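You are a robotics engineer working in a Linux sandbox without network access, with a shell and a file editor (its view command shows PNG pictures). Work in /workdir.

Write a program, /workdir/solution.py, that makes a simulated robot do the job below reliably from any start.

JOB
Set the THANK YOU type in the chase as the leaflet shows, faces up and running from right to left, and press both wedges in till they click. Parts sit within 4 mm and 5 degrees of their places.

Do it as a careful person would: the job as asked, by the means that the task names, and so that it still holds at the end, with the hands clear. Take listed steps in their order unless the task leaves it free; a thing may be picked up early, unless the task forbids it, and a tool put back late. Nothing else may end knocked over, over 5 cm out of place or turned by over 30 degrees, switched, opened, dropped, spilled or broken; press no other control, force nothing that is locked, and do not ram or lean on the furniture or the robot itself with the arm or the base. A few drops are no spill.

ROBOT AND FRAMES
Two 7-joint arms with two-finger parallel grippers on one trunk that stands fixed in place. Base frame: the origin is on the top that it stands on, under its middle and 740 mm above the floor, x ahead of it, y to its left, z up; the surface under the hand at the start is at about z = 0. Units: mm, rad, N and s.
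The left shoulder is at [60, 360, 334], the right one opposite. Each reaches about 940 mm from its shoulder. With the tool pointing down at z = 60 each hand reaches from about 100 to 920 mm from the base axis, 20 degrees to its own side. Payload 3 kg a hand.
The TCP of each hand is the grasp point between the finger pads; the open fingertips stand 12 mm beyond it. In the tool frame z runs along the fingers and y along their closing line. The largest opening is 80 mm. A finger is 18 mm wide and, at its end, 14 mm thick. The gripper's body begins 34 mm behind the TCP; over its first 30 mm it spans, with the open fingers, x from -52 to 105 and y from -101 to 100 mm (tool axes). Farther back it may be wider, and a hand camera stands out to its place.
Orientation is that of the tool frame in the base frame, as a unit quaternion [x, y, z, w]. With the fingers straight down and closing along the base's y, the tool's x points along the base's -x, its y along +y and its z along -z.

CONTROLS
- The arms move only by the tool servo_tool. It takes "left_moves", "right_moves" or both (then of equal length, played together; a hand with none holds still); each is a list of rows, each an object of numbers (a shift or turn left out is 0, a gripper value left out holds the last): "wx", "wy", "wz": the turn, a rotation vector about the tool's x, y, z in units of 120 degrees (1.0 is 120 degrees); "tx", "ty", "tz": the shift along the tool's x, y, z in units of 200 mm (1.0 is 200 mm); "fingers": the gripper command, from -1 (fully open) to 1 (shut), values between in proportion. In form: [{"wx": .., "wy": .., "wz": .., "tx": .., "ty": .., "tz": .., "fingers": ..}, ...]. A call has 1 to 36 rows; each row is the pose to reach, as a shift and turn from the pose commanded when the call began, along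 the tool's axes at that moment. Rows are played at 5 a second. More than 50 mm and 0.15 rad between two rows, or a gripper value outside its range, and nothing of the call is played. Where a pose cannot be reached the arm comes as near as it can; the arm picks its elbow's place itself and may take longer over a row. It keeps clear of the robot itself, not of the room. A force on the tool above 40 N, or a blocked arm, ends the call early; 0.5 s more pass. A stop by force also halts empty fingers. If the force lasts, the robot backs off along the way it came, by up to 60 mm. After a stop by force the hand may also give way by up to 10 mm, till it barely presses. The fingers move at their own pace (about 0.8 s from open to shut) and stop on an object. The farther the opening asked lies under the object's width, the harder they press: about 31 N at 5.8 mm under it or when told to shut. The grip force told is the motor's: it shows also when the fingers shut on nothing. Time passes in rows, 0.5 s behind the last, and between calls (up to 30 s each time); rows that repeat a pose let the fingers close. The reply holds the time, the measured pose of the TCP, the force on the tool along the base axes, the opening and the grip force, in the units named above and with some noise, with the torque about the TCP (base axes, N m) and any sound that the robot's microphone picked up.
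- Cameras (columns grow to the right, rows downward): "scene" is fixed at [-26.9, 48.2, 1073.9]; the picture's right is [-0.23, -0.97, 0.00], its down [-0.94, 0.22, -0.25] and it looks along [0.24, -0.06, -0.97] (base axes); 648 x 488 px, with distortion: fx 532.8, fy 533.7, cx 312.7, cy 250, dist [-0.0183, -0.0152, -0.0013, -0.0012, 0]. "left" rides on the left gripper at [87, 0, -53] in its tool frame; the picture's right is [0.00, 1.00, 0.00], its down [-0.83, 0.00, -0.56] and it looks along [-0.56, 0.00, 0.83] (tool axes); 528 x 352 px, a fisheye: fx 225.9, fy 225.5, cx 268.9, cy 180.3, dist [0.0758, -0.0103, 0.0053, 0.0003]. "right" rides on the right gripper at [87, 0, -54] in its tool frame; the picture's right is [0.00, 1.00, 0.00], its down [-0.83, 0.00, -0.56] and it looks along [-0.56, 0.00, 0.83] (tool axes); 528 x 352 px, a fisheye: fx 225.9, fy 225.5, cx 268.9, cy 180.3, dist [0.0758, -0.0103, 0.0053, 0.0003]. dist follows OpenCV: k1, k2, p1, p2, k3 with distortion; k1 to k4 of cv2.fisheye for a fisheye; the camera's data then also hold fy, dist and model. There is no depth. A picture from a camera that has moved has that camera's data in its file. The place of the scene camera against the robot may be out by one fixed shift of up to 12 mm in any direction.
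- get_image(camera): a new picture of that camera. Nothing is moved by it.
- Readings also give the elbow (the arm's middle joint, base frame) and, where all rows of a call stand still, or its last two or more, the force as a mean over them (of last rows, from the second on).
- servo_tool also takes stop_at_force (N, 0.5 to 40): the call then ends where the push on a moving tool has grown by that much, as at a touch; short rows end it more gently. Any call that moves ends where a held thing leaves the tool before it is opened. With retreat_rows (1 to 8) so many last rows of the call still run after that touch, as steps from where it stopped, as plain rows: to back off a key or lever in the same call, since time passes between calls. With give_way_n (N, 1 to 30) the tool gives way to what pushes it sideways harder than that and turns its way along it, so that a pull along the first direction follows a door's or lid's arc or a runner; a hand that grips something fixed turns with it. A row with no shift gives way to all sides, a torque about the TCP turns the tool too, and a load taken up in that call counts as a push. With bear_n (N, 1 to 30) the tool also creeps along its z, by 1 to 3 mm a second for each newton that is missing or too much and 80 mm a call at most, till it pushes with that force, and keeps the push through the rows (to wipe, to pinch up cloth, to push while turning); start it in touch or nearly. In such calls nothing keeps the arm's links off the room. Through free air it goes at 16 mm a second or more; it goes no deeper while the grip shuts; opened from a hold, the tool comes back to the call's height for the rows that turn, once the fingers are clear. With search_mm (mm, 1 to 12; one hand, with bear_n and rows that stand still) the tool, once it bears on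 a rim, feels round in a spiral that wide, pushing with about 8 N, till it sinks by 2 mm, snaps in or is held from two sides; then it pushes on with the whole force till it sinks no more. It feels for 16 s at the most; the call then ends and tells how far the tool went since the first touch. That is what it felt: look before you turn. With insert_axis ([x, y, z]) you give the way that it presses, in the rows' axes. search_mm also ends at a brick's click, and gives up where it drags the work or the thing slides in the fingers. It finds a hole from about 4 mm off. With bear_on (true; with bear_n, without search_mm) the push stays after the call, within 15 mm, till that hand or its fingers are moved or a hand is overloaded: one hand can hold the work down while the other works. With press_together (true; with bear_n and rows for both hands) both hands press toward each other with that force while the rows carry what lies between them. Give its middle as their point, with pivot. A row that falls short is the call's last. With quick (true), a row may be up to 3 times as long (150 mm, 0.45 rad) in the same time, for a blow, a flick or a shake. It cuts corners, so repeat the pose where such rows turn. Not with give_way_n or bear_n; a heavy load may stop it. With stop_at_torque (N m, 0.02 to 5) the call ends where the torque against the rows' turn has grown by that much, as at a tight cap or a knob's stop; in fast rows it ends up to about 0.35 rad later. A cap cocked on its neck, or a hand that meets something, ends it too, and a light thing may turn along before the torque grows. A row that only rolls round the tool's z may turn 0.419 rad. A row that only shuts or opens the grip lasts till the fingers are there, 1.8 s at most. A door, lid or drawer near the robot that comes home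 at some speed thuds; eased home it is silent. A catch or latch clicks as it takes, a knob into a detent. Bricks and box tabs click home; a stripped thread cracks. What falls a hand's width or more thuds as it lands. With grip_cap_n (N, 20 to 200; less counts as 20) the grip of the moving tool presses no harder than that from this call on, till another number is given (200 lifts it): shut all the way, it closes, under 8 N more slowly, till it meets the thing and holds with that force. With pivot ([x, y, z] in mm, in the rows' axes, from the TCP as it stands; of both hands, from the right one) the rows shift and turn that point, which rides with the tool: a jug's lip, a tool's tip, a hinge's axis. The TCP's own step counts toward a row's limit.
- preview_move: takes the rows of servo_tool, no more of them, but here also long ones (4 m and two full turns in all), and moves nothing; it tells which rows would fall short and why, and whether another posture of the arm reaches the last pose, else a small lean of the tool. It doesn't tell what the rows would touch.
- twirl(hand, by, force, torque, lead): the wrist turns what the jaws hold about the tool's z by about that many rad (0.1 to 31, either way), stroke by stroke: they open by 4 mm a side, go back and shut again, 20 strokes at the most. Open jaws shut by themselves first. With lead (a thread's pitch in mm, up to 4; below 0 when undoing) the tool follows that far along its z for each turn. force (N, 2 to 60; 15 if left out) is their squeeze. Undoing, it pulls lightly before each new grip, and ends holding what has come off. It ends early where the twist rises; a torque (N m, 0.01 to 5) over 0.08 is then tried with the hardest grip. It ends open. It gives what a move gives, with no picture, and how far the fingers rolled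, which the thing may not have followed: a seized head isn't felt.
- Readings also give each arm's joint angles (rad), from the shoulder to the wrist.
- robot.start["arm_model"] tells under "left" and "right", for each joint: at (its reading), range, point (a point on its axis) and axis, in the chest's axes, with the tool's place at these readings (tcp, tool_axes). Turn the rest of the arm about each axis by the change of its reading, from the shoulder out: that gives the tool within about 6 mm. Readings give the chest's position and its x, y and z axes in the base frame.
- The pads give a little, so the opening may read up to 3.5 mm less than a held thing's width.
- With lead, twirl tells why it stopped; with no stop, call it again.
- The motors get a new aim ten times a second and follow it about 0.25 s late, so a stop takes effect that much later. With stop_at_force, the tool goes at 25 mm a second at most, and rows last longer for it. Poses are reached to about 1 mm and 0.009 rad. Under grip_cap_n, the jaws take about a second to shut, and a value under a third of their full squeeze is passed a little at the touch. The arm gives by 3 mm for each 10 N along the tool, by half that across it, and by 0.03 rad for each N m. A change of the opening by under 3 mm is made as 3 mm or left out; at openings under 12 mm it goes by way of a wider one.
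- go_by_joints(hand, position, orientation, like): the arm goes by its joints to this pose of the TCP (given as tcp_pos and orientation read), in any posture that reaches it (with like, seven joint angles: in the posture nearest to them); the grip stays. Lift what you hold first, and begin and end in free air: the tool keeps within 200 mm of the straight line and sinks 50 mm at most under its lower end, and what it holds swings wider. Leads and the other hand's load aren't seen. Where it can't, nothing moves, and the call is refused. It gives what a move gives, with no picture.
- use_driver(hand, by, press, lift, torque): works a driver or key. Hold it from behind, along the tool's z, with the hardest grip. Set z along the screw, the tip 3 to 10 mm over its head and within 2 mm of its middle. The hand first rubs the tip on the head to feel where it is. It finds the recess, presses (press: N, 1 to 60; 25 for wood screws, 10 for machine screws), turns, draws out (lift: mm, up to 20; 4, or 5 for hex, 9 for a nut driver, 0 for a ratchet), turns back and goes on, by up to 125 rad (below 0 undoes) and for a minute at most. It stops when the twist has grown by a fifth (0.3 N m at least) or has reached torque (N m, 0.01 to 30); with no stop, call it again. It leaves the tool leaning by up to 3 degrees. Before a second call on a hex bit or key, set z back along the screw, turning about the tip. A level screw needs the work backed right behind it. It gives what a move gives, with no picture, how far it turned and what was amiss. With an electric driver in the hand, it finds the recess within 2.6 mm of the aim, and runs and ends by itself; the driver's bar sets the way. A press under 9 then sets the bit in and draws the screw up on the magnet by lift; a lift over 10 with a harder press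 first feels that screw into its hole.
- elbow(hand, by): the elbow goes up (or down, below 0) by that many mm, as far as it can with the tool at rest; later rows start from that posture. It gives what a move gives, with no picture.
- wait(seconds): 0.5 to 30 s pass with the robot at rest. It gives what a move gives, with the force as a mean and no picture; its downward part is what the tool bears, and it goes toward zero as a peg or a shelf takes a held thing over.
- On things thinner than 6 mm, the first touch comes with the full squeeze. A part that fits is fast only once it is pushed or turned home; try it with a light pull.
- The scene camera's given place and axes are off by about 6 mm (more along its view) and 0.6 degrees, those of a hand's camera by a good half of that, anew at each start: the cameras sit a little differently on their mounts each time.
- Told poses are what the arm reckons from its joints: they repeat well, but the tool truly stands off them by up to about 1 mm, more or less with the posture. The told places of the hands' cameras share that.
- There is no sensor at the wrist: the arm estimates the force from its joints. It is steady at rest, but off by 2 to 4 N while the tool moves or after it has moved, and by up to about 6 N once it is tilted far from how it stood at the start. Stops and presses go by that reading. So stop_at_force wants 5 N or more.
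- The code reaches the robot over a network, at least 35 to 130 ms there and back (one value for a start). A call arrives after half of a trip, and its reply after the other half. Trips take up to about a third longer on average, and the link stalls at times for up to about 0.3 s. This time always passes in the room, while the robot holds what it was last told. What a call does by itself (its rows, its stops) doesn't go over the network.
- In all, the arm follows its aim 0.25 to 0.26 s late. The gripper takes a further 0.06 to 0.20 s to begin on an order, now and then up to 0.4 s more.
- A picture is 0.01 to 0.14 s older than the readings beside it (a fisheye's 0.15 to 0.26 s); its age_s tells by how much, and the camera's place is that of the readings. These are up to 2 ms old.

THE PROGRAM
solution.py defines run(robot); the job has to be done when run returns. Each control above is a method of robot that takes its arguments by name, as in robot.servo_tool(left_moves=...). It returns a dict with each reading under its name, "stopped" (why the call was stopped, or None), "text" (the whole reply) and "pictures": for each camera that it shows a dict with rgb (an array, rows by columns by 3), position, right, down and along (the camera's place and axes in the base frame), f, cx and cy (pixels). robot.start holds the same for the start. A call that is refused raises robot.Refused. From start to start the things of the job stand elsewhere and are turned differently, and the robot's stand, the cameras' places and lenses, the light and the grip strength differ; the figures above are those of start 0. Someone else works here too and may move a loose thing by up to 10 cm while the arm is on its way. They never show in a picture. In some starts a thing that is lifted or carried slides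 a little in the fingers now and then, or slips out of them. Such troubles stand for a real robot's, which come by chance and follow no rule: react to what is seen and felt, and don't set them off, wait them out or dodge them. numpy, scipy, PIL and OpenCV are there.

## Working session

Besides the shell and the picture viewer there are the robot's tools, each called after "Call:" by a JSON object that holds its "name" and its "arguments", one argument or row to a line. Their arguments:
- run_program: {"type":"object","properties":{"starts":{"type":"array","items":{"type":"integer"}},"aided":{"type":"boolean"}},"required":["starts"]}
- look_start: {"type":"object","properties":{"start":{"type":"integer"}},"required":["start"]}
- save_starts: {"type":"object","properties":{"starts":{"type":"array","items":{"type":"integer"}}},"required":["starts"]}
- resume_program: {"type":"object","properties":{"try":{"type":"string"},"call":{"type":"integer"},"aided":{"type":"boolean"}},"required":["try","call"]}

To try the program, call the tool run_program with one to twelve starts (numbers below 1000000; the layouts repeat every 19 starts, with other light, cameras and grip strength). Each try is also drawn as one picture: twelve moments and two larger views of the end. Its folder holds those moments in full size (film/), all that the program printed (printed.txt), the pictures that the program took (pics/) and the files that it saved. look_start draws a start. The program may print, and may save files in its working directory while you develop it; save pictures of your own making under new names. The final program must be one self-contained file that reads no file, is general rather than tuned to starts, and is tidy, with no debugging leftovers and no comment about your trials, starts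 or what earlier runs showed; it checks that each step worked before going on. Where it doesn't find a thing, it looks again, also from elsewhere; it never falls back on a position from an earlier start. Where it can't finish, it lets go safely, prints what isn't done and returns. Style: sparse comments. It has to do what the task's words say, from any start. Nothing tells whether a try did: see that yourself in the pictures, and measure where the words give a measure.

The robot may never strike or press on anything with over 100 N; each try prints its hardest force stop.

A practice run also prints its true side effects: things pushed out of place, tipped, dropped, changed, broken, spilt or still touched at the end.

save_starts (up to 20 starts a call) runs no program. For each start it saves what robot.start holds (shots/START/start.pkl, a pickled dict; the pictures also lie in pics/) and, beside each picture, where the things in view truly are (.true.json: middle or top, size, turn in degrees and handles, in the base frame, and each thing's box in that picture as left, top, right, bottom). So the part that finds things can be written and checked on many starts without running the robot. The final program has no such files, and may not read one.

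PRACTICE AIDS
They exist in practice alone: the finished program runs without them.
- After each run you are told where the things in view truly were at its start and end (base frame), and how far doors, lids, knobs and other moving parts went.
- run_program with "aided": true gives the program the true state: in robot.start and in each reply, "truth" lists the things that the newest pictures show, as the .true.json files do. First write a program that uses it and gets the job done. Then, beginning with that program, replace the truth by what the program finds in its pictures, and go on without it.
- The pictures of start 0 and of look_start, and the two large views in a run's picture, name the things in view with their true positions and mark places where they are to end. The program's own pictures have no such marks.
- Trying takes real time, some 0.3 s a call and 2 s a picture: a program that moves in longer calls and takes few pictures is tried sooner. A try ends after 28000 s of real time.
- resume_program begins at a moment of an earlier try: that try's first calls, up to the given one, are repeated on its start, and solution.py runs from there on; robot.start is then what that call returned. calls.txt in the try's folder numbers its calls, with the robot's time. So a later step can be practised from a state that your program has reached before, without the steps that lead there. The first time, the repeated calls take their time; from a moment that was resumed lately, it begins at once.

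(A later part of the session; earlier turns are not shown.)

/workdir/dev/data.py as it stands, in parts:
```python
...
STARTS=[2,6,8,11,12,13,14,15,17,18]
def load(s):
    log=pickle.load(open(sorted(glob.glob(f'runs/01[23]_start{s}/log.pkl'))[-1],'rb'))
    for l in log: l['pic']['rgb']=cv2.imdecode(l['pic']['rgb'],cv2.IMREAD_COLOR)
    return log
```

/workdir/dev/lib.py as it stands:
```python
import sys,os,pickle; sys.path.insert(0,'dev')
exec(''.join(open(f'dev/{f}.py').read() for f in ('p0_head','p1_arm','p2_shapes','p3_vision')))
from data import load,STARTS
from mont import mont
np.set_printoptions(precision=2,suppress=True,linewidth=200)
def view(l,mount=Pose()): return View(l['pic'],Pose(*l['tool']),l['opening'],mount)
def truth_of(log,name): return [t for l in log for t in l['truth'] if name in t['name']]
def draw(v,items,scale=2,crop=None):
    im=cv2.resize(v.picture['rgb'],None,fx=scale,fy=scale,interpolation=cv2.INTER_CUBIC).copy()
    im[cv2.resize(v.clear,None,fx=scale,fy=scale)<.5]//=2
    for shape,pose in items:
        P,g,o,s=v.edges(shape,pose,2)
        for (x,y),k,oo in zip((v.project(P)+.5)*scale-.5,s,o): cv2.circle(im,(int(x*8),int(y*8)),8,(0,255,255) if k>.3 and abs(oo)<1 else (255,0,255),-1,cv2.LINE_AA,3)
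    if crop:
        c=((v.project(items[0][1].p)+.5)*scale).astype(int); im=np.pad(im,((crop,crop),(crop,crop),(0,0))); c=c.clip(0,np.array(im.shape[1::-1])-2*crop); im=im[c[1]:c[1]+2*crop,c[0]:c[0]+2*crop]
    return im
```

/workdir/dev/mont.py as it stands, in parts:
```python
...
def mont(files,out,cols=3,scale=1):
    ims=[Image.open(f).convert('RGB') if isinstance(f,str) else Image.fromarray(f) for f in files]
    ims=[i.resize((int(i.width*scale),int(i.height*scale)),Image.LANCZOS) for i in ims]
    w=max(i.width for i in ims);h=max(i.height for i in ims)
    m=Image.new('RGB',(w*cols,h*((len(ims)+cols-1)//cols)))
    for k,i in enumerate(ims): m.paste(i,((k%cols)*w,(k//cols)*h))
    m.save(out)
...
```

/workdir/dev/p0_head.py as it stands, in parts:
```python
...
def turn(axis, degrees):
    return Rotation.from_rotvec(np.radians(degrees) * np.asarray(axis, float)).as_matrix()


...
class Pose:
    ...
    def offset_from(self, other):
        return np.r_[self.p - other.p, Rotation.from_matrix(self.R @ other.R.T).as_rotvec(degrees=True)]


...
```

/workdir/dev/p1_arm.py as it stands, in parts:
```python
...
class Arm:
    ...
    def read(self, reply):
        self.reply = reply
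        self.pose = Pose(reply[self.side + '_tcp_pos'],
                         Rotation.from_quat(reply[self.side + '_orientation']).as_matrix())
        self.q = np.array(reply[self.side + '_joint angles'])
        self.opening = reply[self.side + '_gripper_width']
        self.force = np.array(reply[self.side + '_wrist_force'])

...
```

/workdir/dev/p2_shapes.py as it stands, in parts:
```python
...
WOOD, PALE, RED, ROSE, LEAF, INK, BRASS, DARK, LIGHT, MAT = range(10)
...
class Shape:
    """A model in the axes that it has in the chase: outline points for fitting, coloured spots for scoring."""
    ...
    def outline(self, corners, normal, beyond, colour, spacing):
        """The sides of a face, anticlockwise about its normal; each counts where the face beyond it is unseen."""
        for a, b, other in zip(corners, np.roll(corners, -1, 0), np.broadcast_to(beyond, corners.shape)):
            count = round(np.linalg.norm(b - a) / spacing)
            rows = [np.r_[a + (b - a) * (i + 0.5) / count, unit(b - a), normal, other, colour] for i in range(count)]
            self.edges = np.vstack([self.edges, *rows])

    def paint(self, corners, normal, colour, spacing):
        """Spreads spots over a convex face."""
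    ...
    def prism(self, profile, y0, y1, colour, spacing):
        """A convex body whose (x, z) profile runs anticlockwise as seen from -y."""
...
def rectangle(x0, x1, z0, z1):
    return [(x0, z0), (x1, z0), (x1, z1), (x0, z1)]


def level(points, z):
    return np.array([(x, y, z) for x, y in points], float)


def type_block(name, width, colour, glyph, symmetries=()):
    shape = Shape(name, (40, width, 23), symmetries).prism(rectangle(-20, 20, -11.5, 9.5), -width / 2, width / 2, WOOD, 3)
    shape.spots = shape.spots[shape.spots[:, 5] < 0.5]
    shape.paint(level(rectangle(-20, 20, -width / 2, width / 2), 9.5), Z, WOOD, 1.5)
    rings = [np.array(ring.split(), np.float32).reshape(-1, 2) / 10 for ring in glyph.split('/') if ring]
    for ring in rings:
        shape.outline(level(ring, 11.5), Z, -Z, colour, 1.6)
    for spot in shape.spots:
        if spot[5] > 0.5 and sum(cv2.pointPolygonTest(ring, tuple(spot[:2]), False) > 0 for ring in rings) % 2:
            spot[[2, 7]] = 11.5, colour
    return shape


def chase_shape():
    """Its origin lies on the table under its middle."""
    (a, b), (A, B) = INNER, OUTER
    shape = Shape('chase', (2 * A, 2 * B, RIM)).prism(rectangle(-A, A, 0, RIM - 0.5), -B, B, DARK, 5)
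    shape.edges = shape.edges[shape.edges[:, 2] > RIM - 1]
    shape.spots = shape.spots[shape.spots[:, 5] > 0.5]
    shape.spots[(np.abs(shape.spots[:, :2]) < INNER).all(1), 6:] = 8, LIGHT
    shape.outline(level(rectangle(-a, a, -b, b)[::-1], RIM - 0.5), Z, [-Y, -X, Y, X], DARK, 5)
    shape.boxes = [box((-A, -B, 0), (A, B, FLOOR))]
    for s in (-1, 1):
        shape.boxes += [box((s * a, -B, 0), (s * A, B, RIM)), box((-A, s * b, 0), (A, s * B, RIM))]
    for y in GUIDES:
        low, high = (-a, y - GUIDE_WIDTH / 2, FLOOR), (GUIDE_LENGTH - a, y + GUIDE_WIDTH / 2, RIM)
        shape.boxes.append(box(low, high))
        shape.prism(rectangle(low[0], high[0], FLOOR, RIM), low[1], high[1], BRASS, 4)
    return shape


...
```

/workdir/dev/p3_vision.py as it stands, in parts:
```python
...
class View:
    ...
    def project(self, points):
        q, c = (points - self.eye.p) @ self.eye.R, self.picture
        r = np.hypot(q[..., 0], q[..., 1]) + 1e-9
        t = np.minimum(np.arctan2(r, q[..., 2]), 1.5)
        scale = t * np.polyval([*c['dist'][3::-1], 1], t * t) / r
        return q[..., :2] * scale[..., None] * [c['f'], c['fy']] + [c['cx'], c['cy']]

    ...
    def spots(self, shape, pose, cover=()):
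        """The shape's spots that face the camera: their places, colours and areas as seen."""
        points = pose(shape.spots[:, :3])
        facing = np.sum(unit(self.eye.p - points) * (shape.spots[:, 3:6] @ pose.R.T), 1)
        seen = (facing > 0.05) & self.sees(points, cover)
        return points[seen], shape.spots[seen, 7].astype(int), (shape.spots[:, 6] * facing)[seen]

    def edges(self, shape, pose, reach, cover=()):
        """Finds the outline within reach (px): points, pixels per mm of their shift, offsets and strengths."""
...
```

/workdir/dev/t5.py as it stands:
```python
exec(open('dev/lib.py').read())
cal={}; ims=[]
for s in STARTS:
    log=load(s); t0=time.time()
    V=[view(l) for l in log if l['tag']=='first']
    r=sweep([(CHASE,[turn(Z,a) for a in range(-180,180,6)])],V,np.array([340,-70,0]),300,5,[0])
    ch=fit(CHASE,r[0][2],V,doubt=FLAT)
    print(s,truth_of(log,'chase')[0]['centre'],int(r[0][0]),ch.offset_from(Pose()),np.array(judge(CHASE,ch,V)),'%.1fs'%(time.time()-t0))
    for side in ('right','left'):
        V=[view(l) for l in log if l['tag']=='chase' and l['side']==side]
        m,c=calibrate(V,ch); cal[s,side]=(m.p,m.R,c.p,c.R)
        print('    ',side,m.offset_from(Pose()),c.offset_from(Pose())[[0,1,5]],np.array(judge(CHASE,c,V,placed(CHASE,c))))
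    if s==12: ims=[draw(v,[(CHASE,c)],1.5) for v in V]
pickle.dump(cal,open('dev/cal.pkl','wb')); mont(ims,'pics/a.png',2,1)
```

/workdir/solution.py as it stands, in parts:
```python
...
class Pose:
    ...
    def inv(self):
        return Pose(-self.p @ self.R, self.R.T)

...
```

```bash
cd /workdir; cat dev/data.py dev/mont.py; cat > dev/t6.py <<'EOF'
exec(open('dev/lib.py').read())
cal=pickle.load(open('dev/cal.pkl','rb'))
ims=[]
for s in (2,13):
    log=load(s)
    for side in ('right',):
        mp,mR,cp,cR=cal[s,side]; m=Pose(mp,mR); c=Pose(cp,cR)
        V=[view(l,m) for l in log if l['tag']=='chase' and l['side']==side]
        for v in V:
            print(s,c.inv()(v.eye.p))
            k=6
            xs=np.arange(-40,-85,-1/k); ys=np.arange(95,-95,-1/k)
            G=np.stack([*np.meshgrid(xs,ys,indexing='ij'),np.full((len(xs),len(ys)),19.)],-1)
            im=cv2.remap(v.picture['rgb'],np.float32(v.project(c(G))),None,cv2.INTER_CUBIC).copy()
            for y in range(-90,91,10):
                cv2.line(im,(int((95-y)*k),0),(int((95-y)*k),10),(255,0,0),1); cv2.putText(im,str(y),(int((95-y)*k)-10,22),0,.35,(255,0,0))
            for x in range(-80,-40,10):
                cv2.line(im,(0,int((-40-x)*k)),(10,int((-40-x)*k)),(255,0,0),1); cv2.putText(im,str(x),(12,int((-40-x)*k)+4),0,.35,(255,0,0))
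            ims.append(im)
cv2.imwrite('pics/a.png',np.vstack(ims[:4])[...,::-1])
EOF
python3 dev/t6.py
```

```text
import pickle,glob,cv2,numpy as np
STARTS=[2,6,8,11,12,13,14,15,17,18]
def load(s):
    log=pickle.load(open(sorted(glob.glob(f'runs/01[23]_start{s}/log.pkl'))[-1],'rb'))
    for l in log: l['pic']['rgb']=cv2.imdecode(l['pic']['rgb'],cv2.IMREAD_COLOR)
    return log
import sys
from PIL import Image
def mont(files,out,cols=3,scale=1):
    ims=[Image.open(f).convert('RGB') if isinstance(f,str) else Image.fromarray(f) for f in files]
    ims=[i.resize((int(i.width*scale),int(i.height*scale)),Image.LANCZOS) for i in ims]
    w=max(i.width for i in ims);h=max(i.height for i in ims)
    m=Image.new('RGB',(w*cols,h*((len(ims)+cols-1)//cols)))
    for k,i in enumerate(ims): m.paste(i,((k%cols)*w,(k//cols)*h))
    m.save(out)
if __name__=='__main__':
    mont(sys.argv[4:],sys.argv[1],int(sys.argv[2]),float(sys.argv[3]))
2 [-74.07   0.3  160.93]
2 [-11.37 -60.48 212.81]
2 [ 69.77 -27.12 161.34]
2 [-14.66 -78.91 124.36]
13 [-73.39   4.55 157.9 ]
13 [-15.01 -58.91 209.69]
13 [ 68.09 -29.28 157.42]
13 [-17.38 -76.83 121.03]
```

View /workdir/pics/a.png

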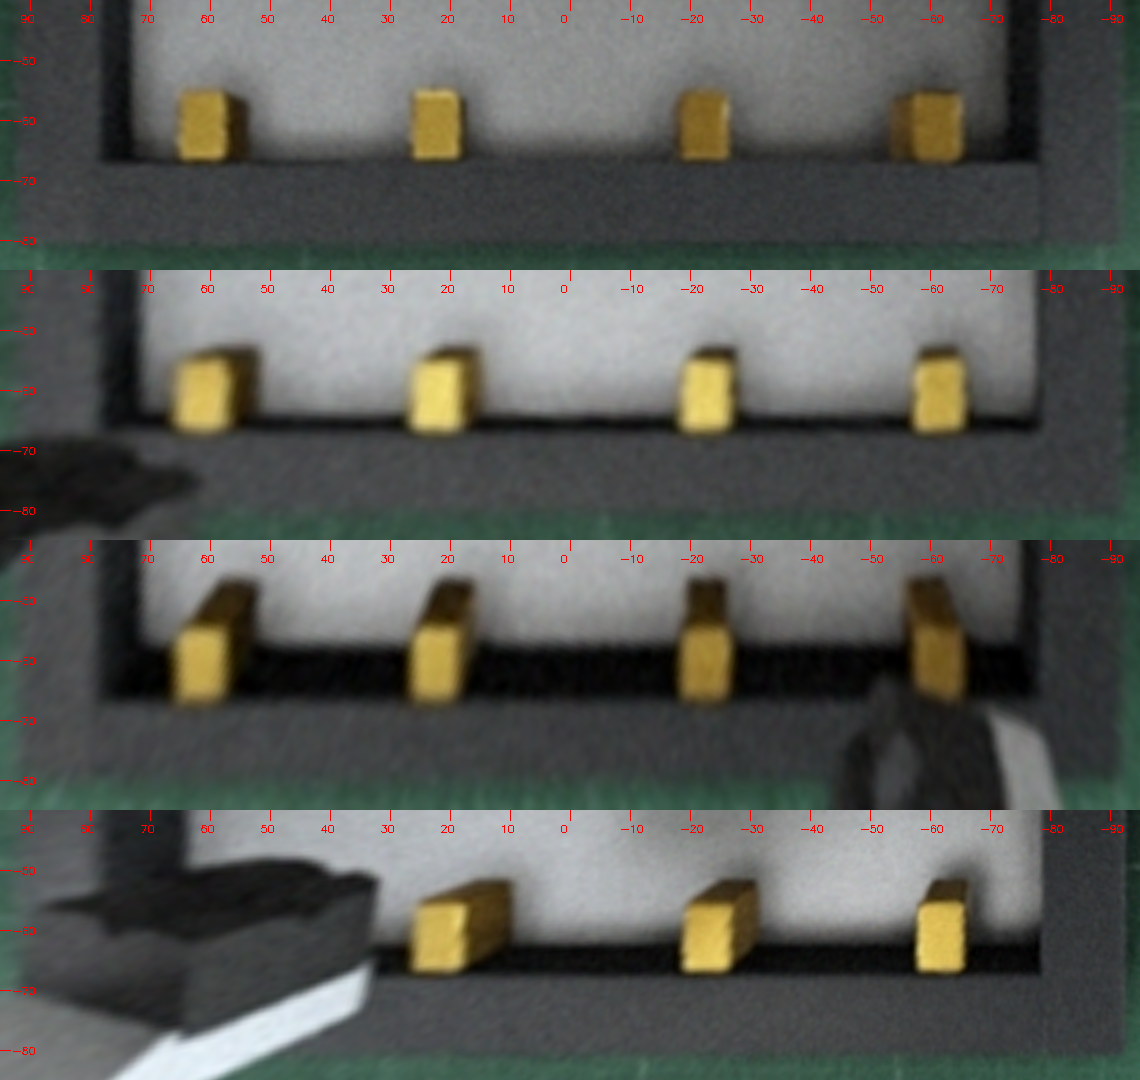

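```bash
cd /workdir; sed -i 's/GUIDES, GUIDE_WIDTH, GUIDE_LENGTH = .*/GUIDES, GUIDE_WIDTH, GUIDE_LENGTH = (-61.6, -22.2, 22.2, 61.6), 8, 12/' dev/p2_shapes.py; python3 dev/t5.py; cat > dev/t7.py <<'EOF'
exec(open('dev/lib.py').read())
ims=[]
for s in (2,13,8):
    log=load(s)
    print(truth_of(log,'leaflet')[0])
    ims+=[l['pic']['rgb'] for l in log if l['tag']=='first']
mont(ims,'pics/b.png',2,1)
EOF
python3 dev/t7.py
```

```text
2 [340.0, -70.0, 10.0] 9950 [337.35 -71.34  -0.    -0.     0.     0.18] [10164.95     0.67     0.47] 0.2s
     right [ 1.39  2.95 -2.52  0.18 -0.23  0.12] [339.64 -70.14   0.07] [8881.38    0.69    0.59]
     left [-0.34  2.09 -1.82 -0.39  0.05 -0.15] [339.41 -68.86   0.39] [8453.99    0.66    0.64]
6 [340.0, -70.0, 10.0] 9699 [340.52 -72.34   0.    -0.     0.     0.1 ] [9693.24    0.64    0.64] 0.2s
     right [ 0.66 -1.55  0.7  -0.26 -0.11  0.39] [340.38 -70.95  -0.21] [8089.08    0.65    0.58]
     left [-0.92  0.47  2.25  0.03  0.28 -0.43] [340.62 -69.98   0.53] [7056.79    0.56    0.54]
8 [340.0, -170.0, 10.0] 9983 [ 342.28 -171.19    0.      0.      0.      0.47] [10308.99     0.7      0.49] 0.2s
     right [-2.65 -4.77  1.69 -0.36  0.13  0.14] [ 340.36 -170.82    0.31] [8588.77    0.7     0.65]
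     left [-0.33  1.59 -3.65 -0.28  0.63 -0.05] [ 339.09 -170.36   -0.05] [7463.22    0.58    0.66]
11 [340.0, 30.0, 10.0] 11837 [340.59  24.1   -0.    -0.     0.     0.23] [11697.08     0.79     0.67] 0.2s
     right [ 3.42 -2.1  -1.75 -0.15  0.06 -0.11] [340.    29.52   0.26] [9358.28    0.75    0.68]
     left [ 1.22  0.83 -5.48 -0.06  0.37 -0.87] [339.33  30.56   0.83] [7707.05    0.6     0.62]
12 [340.0, -170.0, 10.0] 7965 [ 342.06 -170.37   -0.     -0.      0.     -0.04] [7503.57    0.51    0.38] 0.2s
     right [ 0.88 -0.02 -6.29  0.34  0.04 -0.23] [ 339.51 -170.31    0.  ] [8524.68    0.67    0.63]
     left [-2.63 -0.92 -0.36 -0.62  0.67 -0.7 ] [ 339.74 -170.31    0.63] [6469.08    0.52    0.58]
13 [340.0, -20.0, 10.0] 11276 [335.51 -24.39   0.     0.     0.     0.65] [11192.35     0.74     0.64] 0.2s
     right [ 3.86  2.36  0.84 -0.02 -0.21  0.19] [339.07 -20.67   0.11] [8651.13    0.68    0.69]
     left [-1.05 -0.19  5.53 -0.05  0.61 -0.43] [339.57 -19.56   0.56] [7564.86    0.61    0.67]
14 [290.0, -170.0, 10.0] 12108 [ 291.05 -172.86   -0.      0.     -0.     -0.31] [11740.97     0.79     0.69] 0.2s
     right [ 3.87 -0.58 -0.8   0.15  0.21 -0.4 ] [ 290.17 -168.68    0.32] [9420.88    0.75    0.66]
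     left [-2.02 -2.42 -1.24 -0.49  0.04 -0.25] [ 290.7  -169.02    0.29] [9566.74    0.76    0.7 ]
15 [340.0, -70.0, 10.0] 11317 [341.92 -66.7    0.    -0.    -0.    -0.23] [11753.48     0.78     0.56] 0.2s
     right [-2.37 -2.52  3.05  0.05 -0.15 -0.51] [340.9  -70.22   0.03] [7906.9     0.64    0.62]
     left [ 1.73  6.62 -0.48 -0.04 -0.22 -0.08] [340.42 -70.2   -0.11] [8617.58    0.66    0.65]
17 [340.0, -70.0, 10.0] 9663 [344.56 -69.85   0.     0.    -0.    -0.43] [9789.23    0.65    0.54] 0.2s
     right [-0.05 -5.2   0.67  0.05  0.09 -0.42] [339.64 -69.54   0.17] [6766.28    0.55    0.6 ]
     left [ 0.12  0.25 -3.83  0.19  0.03 -0.74] [340.09 -69.87   0.51] [6318.49    0.5     0.55]
18 [290.0, -120.0, 10.0] 10786 [ 289.24 -121.31    0.     -0.     -0.     -0.1 ] [10986.23     0.72     0.63] 0.2s
     right [-0.25 -0.35  1.86 -0.05  0.16  0.09] [ 290.13 -119.83    0.06] [8965.35    0.72    0.6 ]
     left [-2.84  1.29 -4.9   0.01  0.55 -0.56] [ 290.1  -119.58    0.42] [7776.36    0.61    0.61]
{'name': 'type leaflet', 'centre': [613.0, -150.0, 133.0], 'size': [420.0, 193.0, 265.0], 'yaw': -90.0, 'tilt': 0, 'foot_top_z': [0.0, 265.0]}
{'name': 'type leaflet', 'centre': [611.0, -92.0, 133.0], 'size': [420.0, 193.0, 265.0], 'yaw': -91.0, 'tilt': 0, 'foot_top_z': [0.0, 265.0]}
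{'name': 'type leaflet', 'centre': [602.0, -184.0, 133.0], 'size': [420.0, 193.0, 265.0], 'yaw': -91.0, 'tilt': 0, 'foot_top_z': [0.0, 265.0]}
```

View /workdir/pics/b.png

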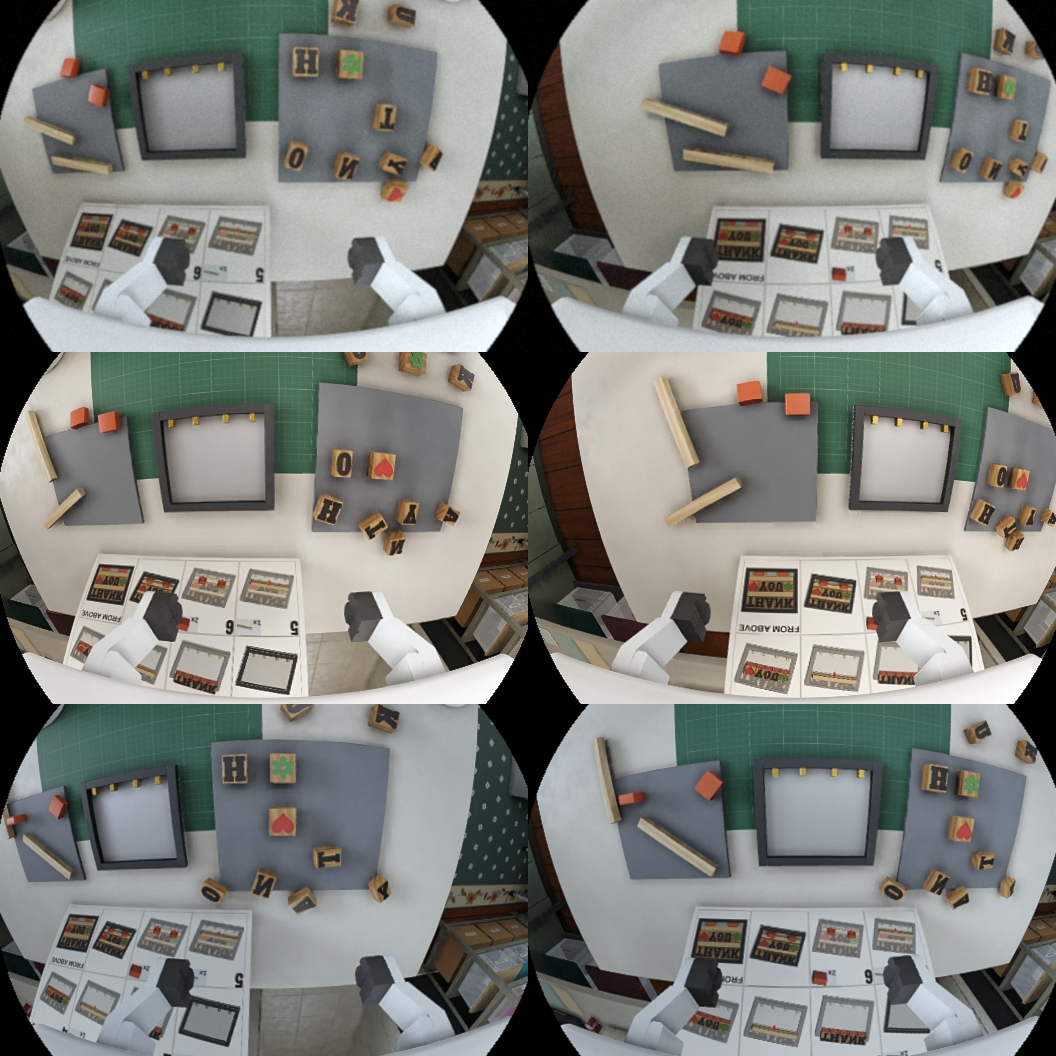

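```bash
cd /workdir; cat > dev/t7.py <<'EOF'
exec(open('dev/lib.py').read())
cal=pickle.load(open('dev/cal.pkl','rb'))
ims=[]
for s in STARTS:
    log=load(s); lf=truth_of(log,'leaflet')[0]
    fr = Pose(np.array(lf['centre']) * [1, 1, 0], turn(Z, lf['yaw'] + 90))@Pose((-96,0,0), turn(Y,27))
    m=Pose(*cal[s,'right'][:2])
    V=[view(l,m) for l in log if l['tag']=='first']
    k=1.1
    zs=np.arange(310,-10,-1/k); ys=np.arange(220,-220,-1/k)
    Zs,Ys=np.meshgrid(zs,ys,indexing='ij'); G=fr(np.stack([0*Zs,Ys,Zs],-1))
    acc=0;w=0
    for v,ww in zip(V,(0.01,1)):
        uv=np.float32(v.project(G)); c=cv2.remap(v.clear,uv,None,cv2.INTER_LINEAR)[...,None]*ww
        acc=acc+c*cv2.remap(v.rgb,uv,None,cv2.INTER_CUBIC); w=w+c
    im=np.uint8(np.clip(acc/(w+1e-6),0,255)).copy()
    for y in range(-200,201,50): cv2.putText(im,str(y),(int((220-y)*k)-8,10),0,.35,(255,0,0)); cv2.line(im,(int((220-y)*k),10),(int((220-y)*k),16),(255,0,0))
    for z in range(0,301,50): cv2.putText(im,'-'+str(z),(0,int((310-z)*k)+3),0,.35,(255,0,0))
    ims.append(im); print(s,lf['centre'],lf['yaw'])
mont(ims[:9],'pics/b.png',3,1)
EOF
python3 dev/t7.py
```

```text
2 [613.0, -150.0, 133.0] -90.0
6 [613.0, -151.0, 133.0] -91.0
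8 [602.0, -184.0, 133.0] -91.0
11 [610.0, 30.0, 133.0] -90.0
12 [607.0, -183.0, 133.0] -90.0
13 [611.0, -92.0, 133.0] -91.0
14 [560.0, -170.0, 133.0] -90.0
15 [618.0, -41.0, 133.0] -90.0
17 [610.0, -70.0, 133.0] -90.0
18 [561.0, -165.0, 133.0] -91.0
```

View /workdir/pics/b.png

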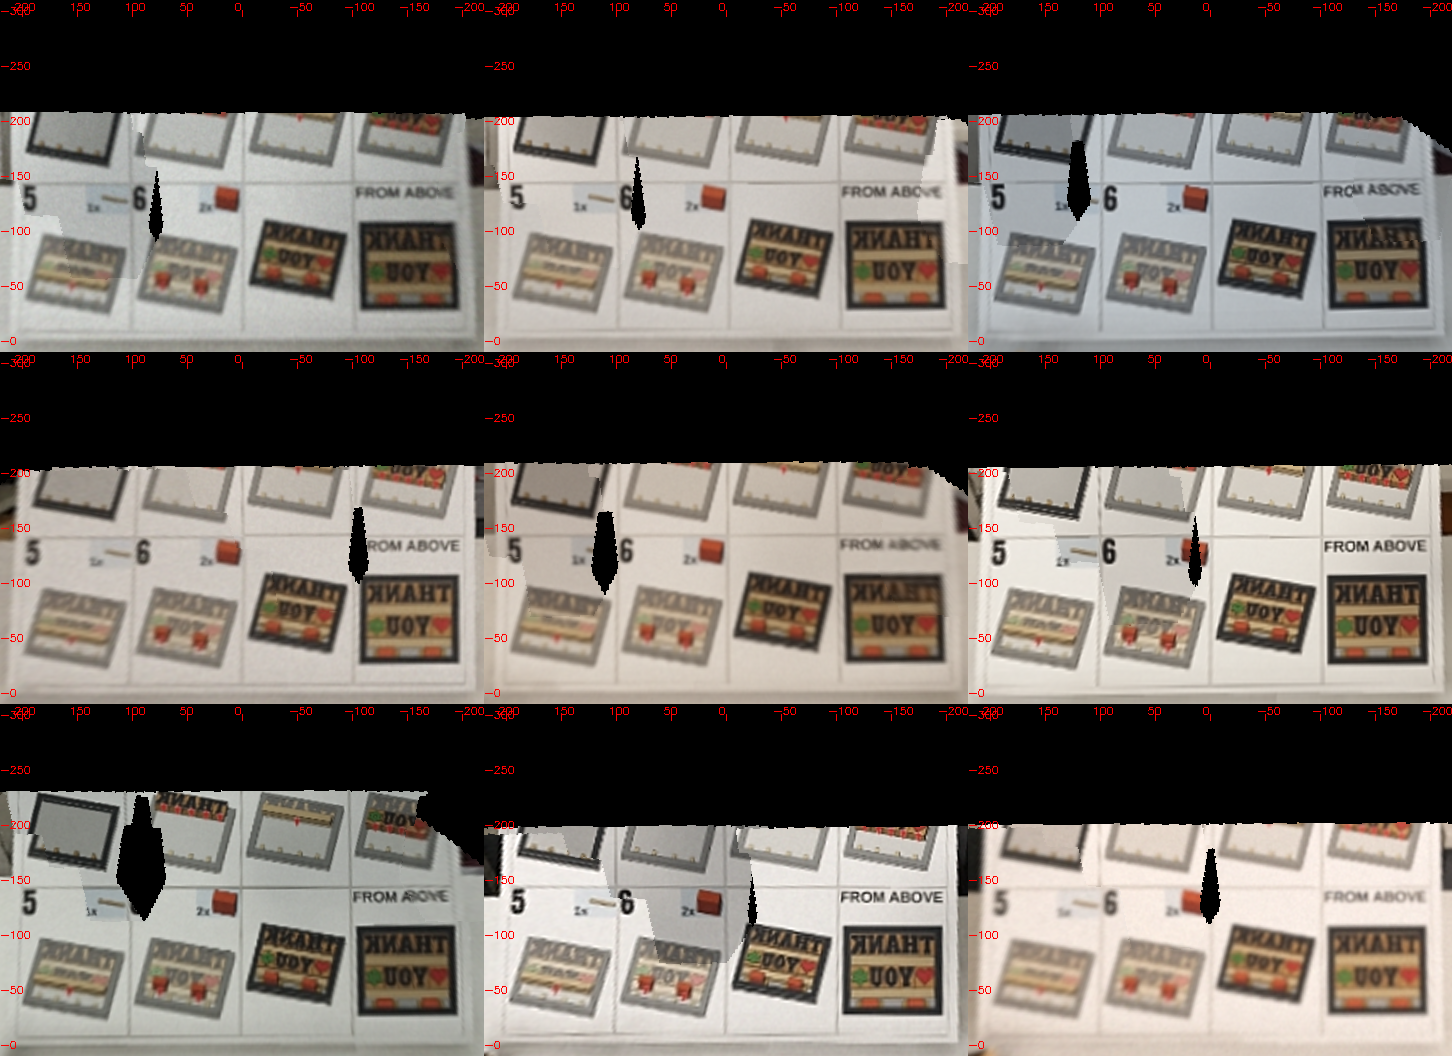

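```bash
cd /workdir; cat > dev/t8.py <<'EOF'
exec(open('dev/lib.py').read())
cal=pickle.load(open('dev/cal.pkl','rb'))
W=dict(K=32,N=30,A=31,H=34,T=28,flower=35,U=27,O=26,Y=29,heart=38)
names=set()
out={}
for s in STARTS:
    log=load(s)
    tags=sorted({l['tag'] for l in log if '[' in l['tag']})
    for tag in tags:
        ls=[l for l in log if l['tag']==tag]
        name=tag.split('[')[0]; names.add(name)
        c=eval(tag[len(name):])
        t=[t for l in log for t in l['truth'] if t['name']==name and t['centre']==c]
        if not t: continue
        t=t[0]
        if s==2: print(t)
print(names)
EOF
python3 dev/t8.py
```

```text
{'name': 'flower ornament', 'centre': [274.0, 178.0, 20.0], 'size': [35.0, 40.0, 23.0], 'yaw': -90.0, 'tilt': 0, 'foot_top_z': [8.0, 31.0]}
{'name': 'heart ornament', 'centre': [485.0, 292.0, 16.0], 'size': [38.0, 40.0, 23.0], 'yaw': 171.0, 'tilt': 14, 'foot_top_z': [0.0, 33.0]}
{'name': 'letter a block', 'centre': [418.0, 361.0, 16.0], 'size': [31.0, 40.0, 23.0], 'yaw': 58.0, 'tilt': 13, 'foot_top_z': [0.0, 33.0]}
{'name': 'letter h block', 'centre': [274.0, 112.0, 20.0], 'size': [34.0, 40.0, 23.0], 'yaw': -90.0, 'tilt': 0, 'foot_top_z': [8.0, 31.0]}
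{'name': 'letter k block', 'centre': [190.0, 172.0, 12.0], 'size': [32.0, 40.0, 23.0], 'yaw': 79.0, 'tilt': 0, 'foot_top_z': [0.0, 23.0]}
{'name': 'letter n block', 'centre': [434.0, 187.0, 20.0], 'size': [30.0, 40.0, 23.0], 'yaw': 76.0, 'tilt': 0, 'foot_top_z': [8.0, 31.0]}
{'name': 'letter o block', 'centre': [417.0, 102.0, 20.0], 'size': [26.0, 40.0, 23.0], 'yaw': -107.0, 'tilt': 0, 'foot_top_z': [8.0, 31.0]}
{'name': 'letter t block', 'centre': [350.0, 244.0, 20.0], 'size': [28.0, 40.0, 23.0], 'yaw': -90.0, 'tilt': 0, 'foot_top_z': [8.0, 31.0]}
{'name': 'letter u block', 'centre': [184.0, 267.0, 12.0], 'size': [27.0, 40.0, 23.0], 'yaw': -5.0, 'tilt': 0, 'foot_top_z': [0.0, 23.0]}
{'name': 'letter y block', 'centre': [428.0, 275.0, 20.0], 'size': [29.0, 40.0, 23.0], 'yaw': -17.0, 'tilt': 0, 'foot_top_z': [8.0, 31.0]}
{'name': 'locking wedge', 'centre': [239.0, -295.0, 12.0], 'size': [30.0, 16.0, 34.0], 'yaw': 77.0, 'tilt': 74, 'foot_top_z': [-2.0, 25.0]}
{'name': 'locking wedge', 'centre': [299.0, -230.0, 16.0], 'size': [30.0, 16.0, 34.0], 'yaw': 154.0, 'tilt': 90, 'foot_top_z': [8.0, 24.0]}
{'name': 'spacer bar', 'centre': [345.0, -383.0, 16.0], 'size': [155.0, 18.0, 15.0], 'yaw': -111.0, 'tilt': 0, 'foot_top_z': [8.0, 23.0]}
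{'name': 'spacer bar', 'centre': [422.0, -315.0, 16.0], 'size': [155.0, 18.0, 15.0], 'yaw': -100.0, 'tilt': 0, 'foot_top_z': [8.0, 23.0]}
{'heart ornament', 'spacer bar', 'letter o block', 'letter a block', 'letter k block', 'letter n block', 'letter t block', 'letter u block', 'locking wedge', 'letter y block', 'letter h block', 'flower ornament'}
```

```bash
cd /workdir; cat > dev/t8.py <<'EOF'
exec(open('dev/lib.py').read())
cal=pickle.load(open('dev/cal.pkl','rb'))
W=dict(K=32,N=30,A=31,H=34,T=28,flower=35,U=27,O=26,Y=29,heart=38)
def short(n): return n.split()[1].upper() if n.startswith('letter') else n.split()[0]
out={n:[] for n in W}; k=8
for s in STARTS:
    log=load(s)
    for tag in sorted({l['tag'] for l in log if '[' in l['tag']}):
        name=tag.split('[')[0]; n=short(name)
        if n not in W: continue
        ls=[l for l in log if l['tag']==tag]; c=eval(tag[len(name):])
        t=[t for l in ls for t in l['truth'] if t['name']==name and t['centre']==c]
        if not t or t[0]['tilt']: continue
        t=t[0]
        V=[view(l,Pose(*cal[s,l['side']][:2])) for l in ls]
        sh=type_block(n,W[n],INK,'')
        p0=Pose([c[0],c[1],t['foot_top_z'][0]+11.5],turn(Z,t['yaw']+90))
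        p=fit(sh,p0,V,reaches=(3,2,1.5),doubt=FLAT)
        xs=np.arange(22,-22,-1/k)-.5/k; G=np.stack([*np.meshgrid(xs,xs,indexing='ij'),np.full((len(xs),)*2,11.5)],-1)
        for v in V:
            e=p.inv()(v.eye.p)
            uv=np.float32(v.project(p(G)))
            out[n].append(dict(s=s,im=cv2.remap(v.picture['rgb'],uv,None,cv2.INTER_CUBIC),m=[cv2.remap(m,uv,None,cv2.INTER_LINEAR) for m in v.maps],e=e,off=p.offset_from(p0)))
pickle.dump(out,open('dev/glyphs.pkl','wb'))
for n in W: print(n,len(out[n]),np.array([o['off'][[0,1,5]] for o in out[n]]).std(0))
ims=[]
for n in W: ims+=([o['im'] for o in out[n]][::2]+[np.zeros((352,352,3),np.uint8)]*8)[:8]
mont(ims,'pics/b.png',8,.35)
EOF
python3 dev/t8.py
```

```text
K 20 [0.72 0.67 0.49]
N 14 [0.66 0.6  0.46]
A 12 [0.8  0.6  0.81]
H 16 [0.64 0.77 0.51]
T 16 [0.84 0.74 0.37]
flower 20 [0.82 0.77 0.3 ]
U 18 [0.56 0.73 0.56]
O 12 [0.45 0.88 0.34]
Y 12 [0.55 0.84 0.6 ]
heart 18 [0.62 0.64 0.25]
```

View /workdir/pics/b.png

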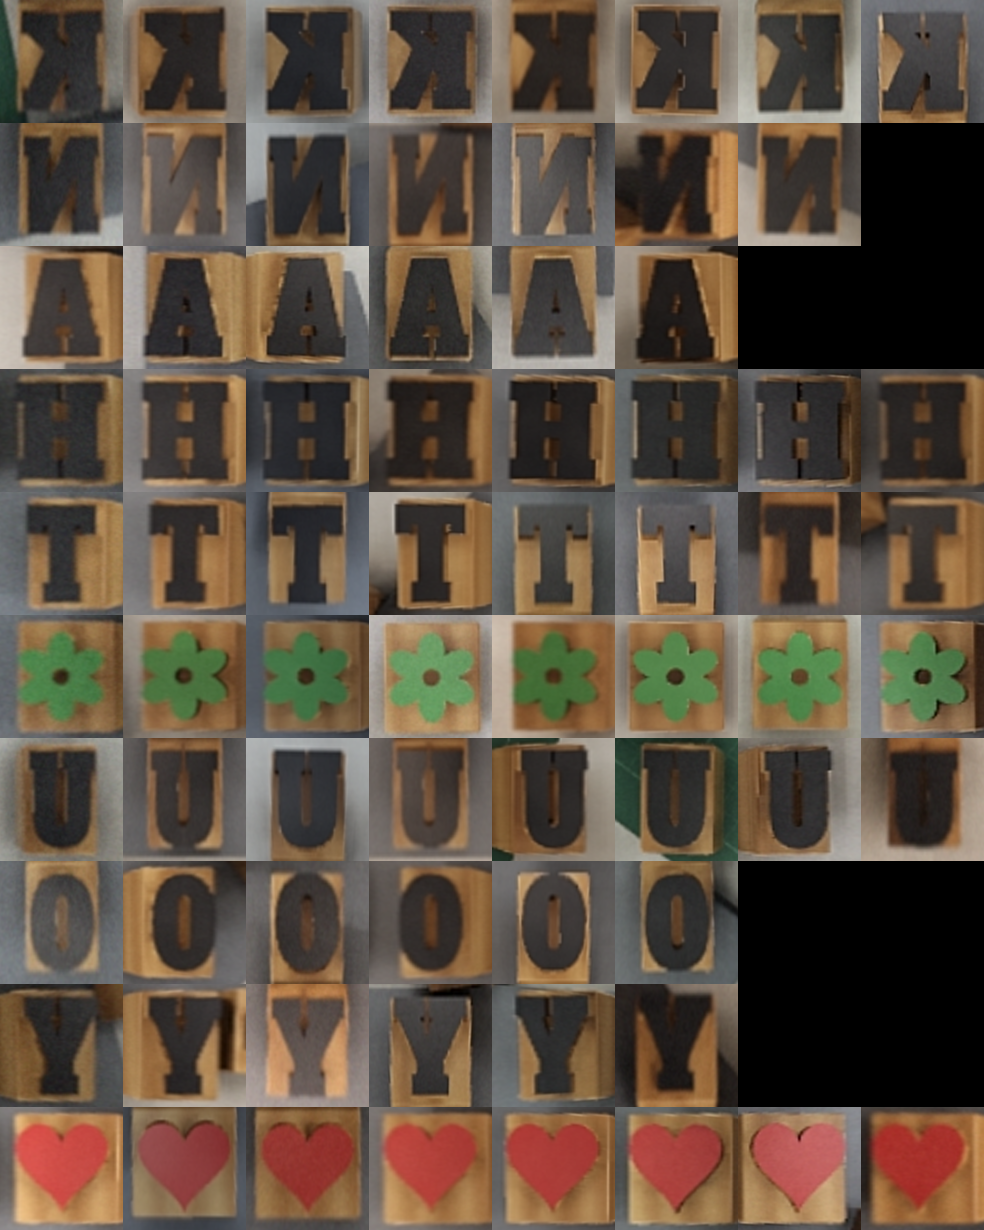

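```bash
cd /workdir; cat > dev/t9.py <<'EOF'
exec(open('dev/lib.py').read())
out=pickle.load(open('dev/glyphs.pkl','rb')); k=8
W=dict(K=32,N=30,A=31,H=34,T=28,flower=35,U=27,O=26,Y=29,heart=38)
ims=[];avg={}
for n in W:
    L=out[n]
    def feat(o):
        im=np.float32(o['im']); 
        f=im[...,0]-im[...,2] if n not in('flower','heart') else (im[...,0]-im[...,1])*(1 if n=='flower' else -1)
        return f
    M=np.zeros((352,352),np.uint8); M[int(3*k):int(41*k),int((23-W[n]/2)*k):int((21+W[n]/2)*k)]=1
    F=[feat(o) for o in L]; ref=np.mean(F,0); 
    for it in range(3):
        ws=[];A=[];B=[]
        for o,f in zip(L,F):
            w=np.eye(2,3,dtype=np.float32)
            try: cc,w=cv2.findTransformECC(np.float32(ref),f,w,cv2.MOTION_EUCLIDEAN,(3,50,1e-4),M,5)
            except cv2.error: cc=0
            ws.append((cc,w))
        mean=np.mean([w for c,w in ws if c>.8],0)
        for o,f,(c,w) in zip(L,F,ws):
            if c<=.8: continue
            w=w-mean+np.eye(2,3); 
            sharp=cv2.Laplacian(cv2.GaussianBlur(f,(0,0),2),cv2.CV_32F)[M>0].std()/f[M>0].std()
            wt=sharp**3/(1+(np.hypot(*o['e'][:2])/60)**2)
            A.append((wt,cv2.warpAffine(f,w,(352,352),flags=cv2.INTER_LINEAR|cv2.WARP_INVERSE_MAP))); B.append(cv2.warpAffine(np.float32(o['im']),w,(352,352),flags=cv2.INTER_LINEAR|cv2.WARP_INVERSE_MAP))
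        wt=np.array([a[0] for a in A]); wt/=wt.sum()
        ref=np.tensordot(wt,[a[1] for a in A],1); rgb=np.tensordot(wt,B,1)
    avg[n]=(ref,rgb); im=np.uint8(np.clip(rgb*1.3,0,255)).copy()
    for t in range(-20,21,5):
        p=int((22-t)*k); cv2.line(im,(p,0),(p,6),(0,255,255)); cv2.line(im,(0,p),(6,p),(0,255,255))
        if t%10==0: cv2.putText(im,str(t),(p-6,16),0,.35,(0,255,255))
    ims.append(im); print(n,len(A))
pickle.dump(avg,open('dev/glyph_avg.pkl','wb'))
mont(ims,'pics/b.png',4,1)
EOF
python3 dev/t9.py
```

```text
K 20
N 14
A 12
H 16
T 15
flower 20
U 18
O 12
Y 12
heart 18
```

View /workdir/pics/b.png

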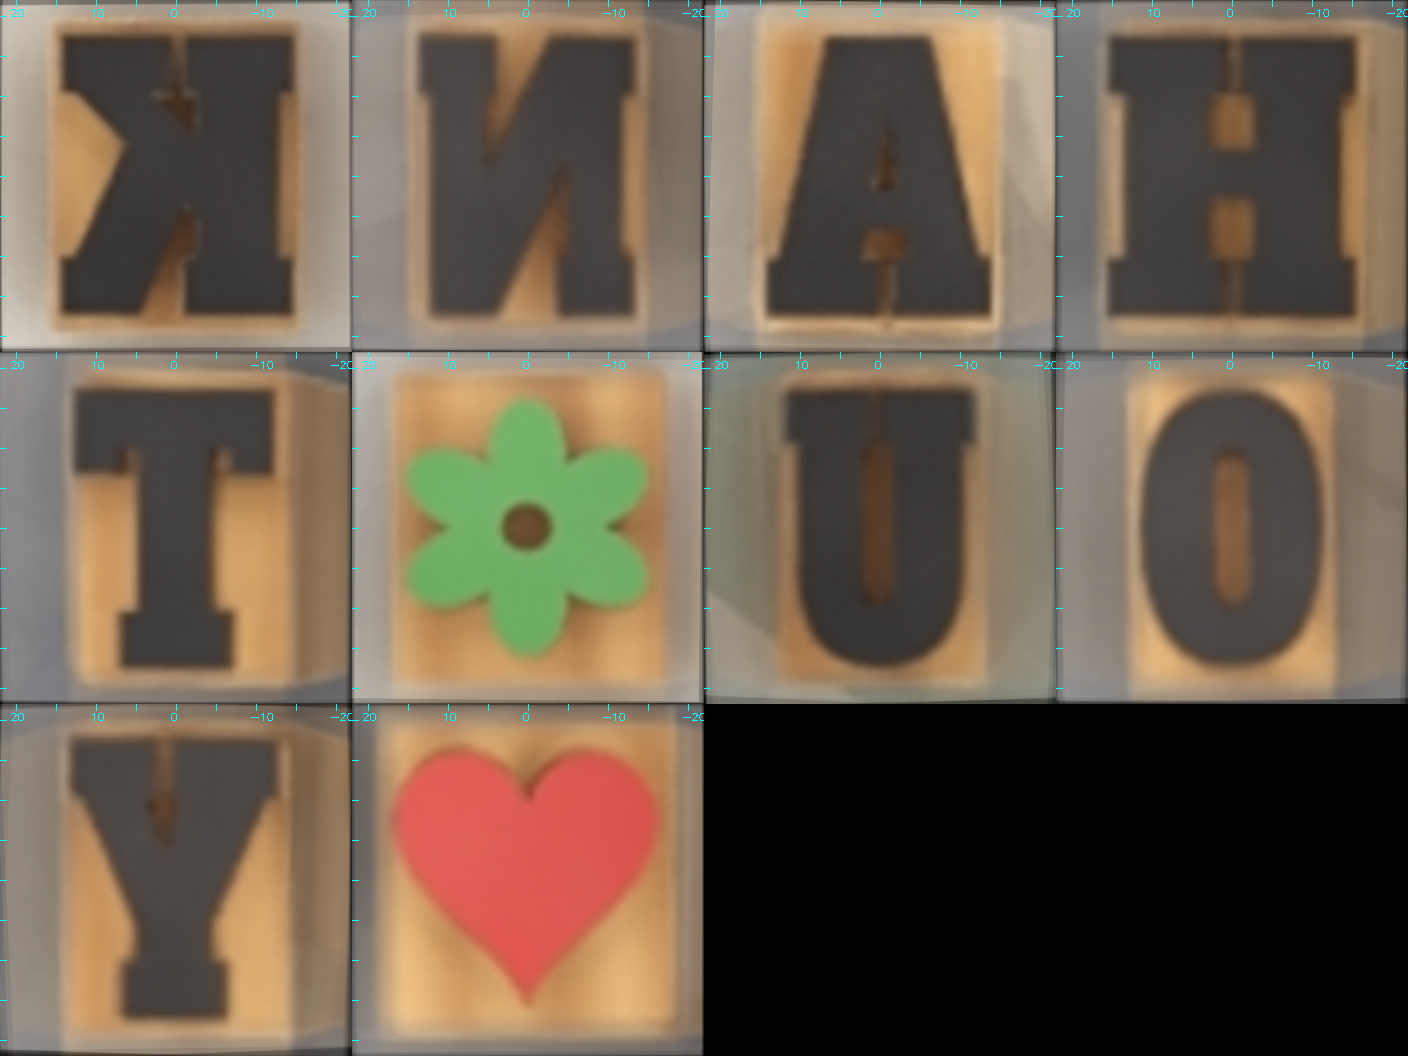

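```bash
cd /workdir; python3 - <<'EOF'
s=open('dev/p2_shapes.py').read()
a=s.index('def type_block'); b=s.index('def chase_shape')
s=s[:a]+'''def ring(text, mirrored=False):
    points = np.array([pair.split(',') for pair in text.split()], np.float32)
    return np.vstack([points, points[::-1] * np.float32([1, -1])]) if mirrored else points


def type_block(name, width, colour, rings, symmetries=()):
    """Its glyph is given by rings of x,y points: anticlockwise round the face, clockwise round a hole."""
    shape = Shape(name, (40, width, 23), symmetries)
    shape.prism(rectangle(-20, 20, -11.5, 9.5), -width / 2, width / 2, WOOD, 3)
    shape.spots = shape.spots[shape.spots[:, 5] < 0.5]
    shape.paint(level(rectangle(-20, 20, -width / 2, width / 2), 9.5), Z, WOOD, 1.5)
    for points in rings:
        shape.outline(level(points, 11.5), Z, -Z, colour, 1.6)
    for spot in shape.spots[shape.spots[:, 5] > 0.5].copy():
        pass
    for spot in shape.spots:
        if spot[5] > 0.5 and sum(cv2.pointPolygonTest(points, tuple(spot[:2]), False) > 0 for points in rings) % 2:
            spot[[2, 7]] = 11.5, colour
    return shape


'''.replace('''    for spot in shape.spots[shape.spots[:, 5] > 0.5].copy():
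        pass
''','')+s[b:]
s+='''PETAL = level(ring('12,-4.7 15,-3.1 16.3,-1 16.3,1 15,3.1 12,4.7 8.4,4.9'), 0)
FAR_ROW = [
    type_block('K', 32, INK, [ring(
        '17.5,14.5 10.3,14.5 10.3,12.6 3.8,6.7 -10.3,12.9 -10.3,14.5 -17.5,14.5 -17.5,4.7 -4,-1.2 -5,-2.4 -10.3,-2.4 '
        '-10.3,-0.8 -17.5,-0.8 -17.5,-14.5 -10.3,-14.5 -10.3,-12.6 10.3,-12.6 10.3,-14.5 17.5,-14.5'),
        ring('10.3,2.2 10.3,-2.4 5,-2.4')]),
    type_block('N', 30, INK, [ring(
        '17.5,13.6 10.3,13.6 10.3,12.1 -17.5,12.1 -17.5,3.6 2,-5.2 -10.3,-5.2 -10.3,-3.7 -17.5,-3.7 -17.5,-13.6 '
        '-10.3,-13.6 -10.3,-12.1 10.3,-12.1 10.3,-13.6 17.5,-13.6 17.5,-2.5 0,5.2 10.3,5.2 10.3,3.7 17.5,3.7')]),
    type_block('A', 31, INK, [ring('17.5,6.7 -10.3,12.4 -10.3,14.1 -17.5,14.1', True),
                              ring('-6.8,1.3 -6.8,-3 -10.3,-3.6 -10.3,1.9'), ring('7,-0.8 -1.5,-2.2 -1.5,0.6')]),
    type_block('H', 34, INK, [ring('17.5,15.5 10.3,15.5 10.3,13.3 -10.3,13.3 -10.3,15.5 -17.5,15.5', True),
                              ring('10.3,-2.7 3.1,-2.7', True), ring('-3.1,-2.7 -10.3,-2.7', True)], [Z]),
    type_block('T', 28, INK, [ring('17.5,12.5 6.7,12.5 6.7,4.8 -10.3,4.8 -10.3,7.1 -17.5,7.1', True)])]
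NEAR_ROW = [
    type_block('flower', 35, LEAF, [np.float32(np.vstack([PETAL @ turn(Z, -60 * i) for i in range(6)])[:, :2]),
                                    ring('3,-1.2 1.2,-3 -1.2,-3 -3,-1.2', True)], [Z]),
    type_block('U', 27, INK, [ring('17.5,12 10.5,12 10.5,10.3 -7.5,10.3 -12,9.3 -15.4,6.8 -17.3,3', True),
                              ring('10,-1.8 -9.4,-1.8', True)]),
    type_block('O', 26, INK, [ring('17.4,3 15.6,6.6 11.8,9.4 5,11.2 -5,11.2 -11.8,9.4 -15.6,6.6 -17.4,3', True),
                              ring('9.2,-2.2 -9.2,-2.2', True)], [Z]),
    type_block('Y', 29, INK, [ring('17.5,13 10.3,13 10.3,11.6 -5.5,4.9 -10.3,4.9 -10.3,6.7 -17.5,6.7', True),
                              ring('11,3.5 11,-0.6 3.8,1.4')]),
    type_block('heart', 38, ROSE, [ring('9.7,0 13.5,2 15.7,5 16.2,8.3 14.9,12.3 11.5,15.4 7,16.5 2.5,15.5 -2,12 '
                                        '-9.5,4.5 -16,0', True)])]
BLOCKS = FAR_ROW + NEAR_ROW
'''
open('dev/p2_shapes.py','w').write(s)
EOF
cat > dev/t10.py <<'EOF'
exec(open('dev/lib.py').read())
avg=pickle.load(open('dev/glyph_avg.pkl','rb')); ims=[]
for sh in BLOCKS:
    im=np.uint8(np.clip(avg[sh.name][1]*1.3,0,255)).copy()
    E=sh.edges[sh.edges[:,2]>11]
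    for e in E:
        p=(22-e[[1,0]])*8; n=np.cross(e[3:6],Z); q=(22-(e[:3]+n)[[1,0]])*8
        cv2.line(im,tuple(p.astype(int)),tuple(q.astype(int)),(0,255,255)); cv2.circle(im,tuple(p.astype(int)),2,(0,255,255),-1)
    ims.append(im); print(sh.name,len(sh.edges),len(sh.spots))
mont(ims,'pics/b.png',5,.75)
EOF
python3 dev/t10.py
```

```text
K 357 1046
N 358 992
A 334 1019
H 364 1100
T 313 938
flower 350 1127
U 329 911
O 320 884
Y 325 965
heart 334 1208
```

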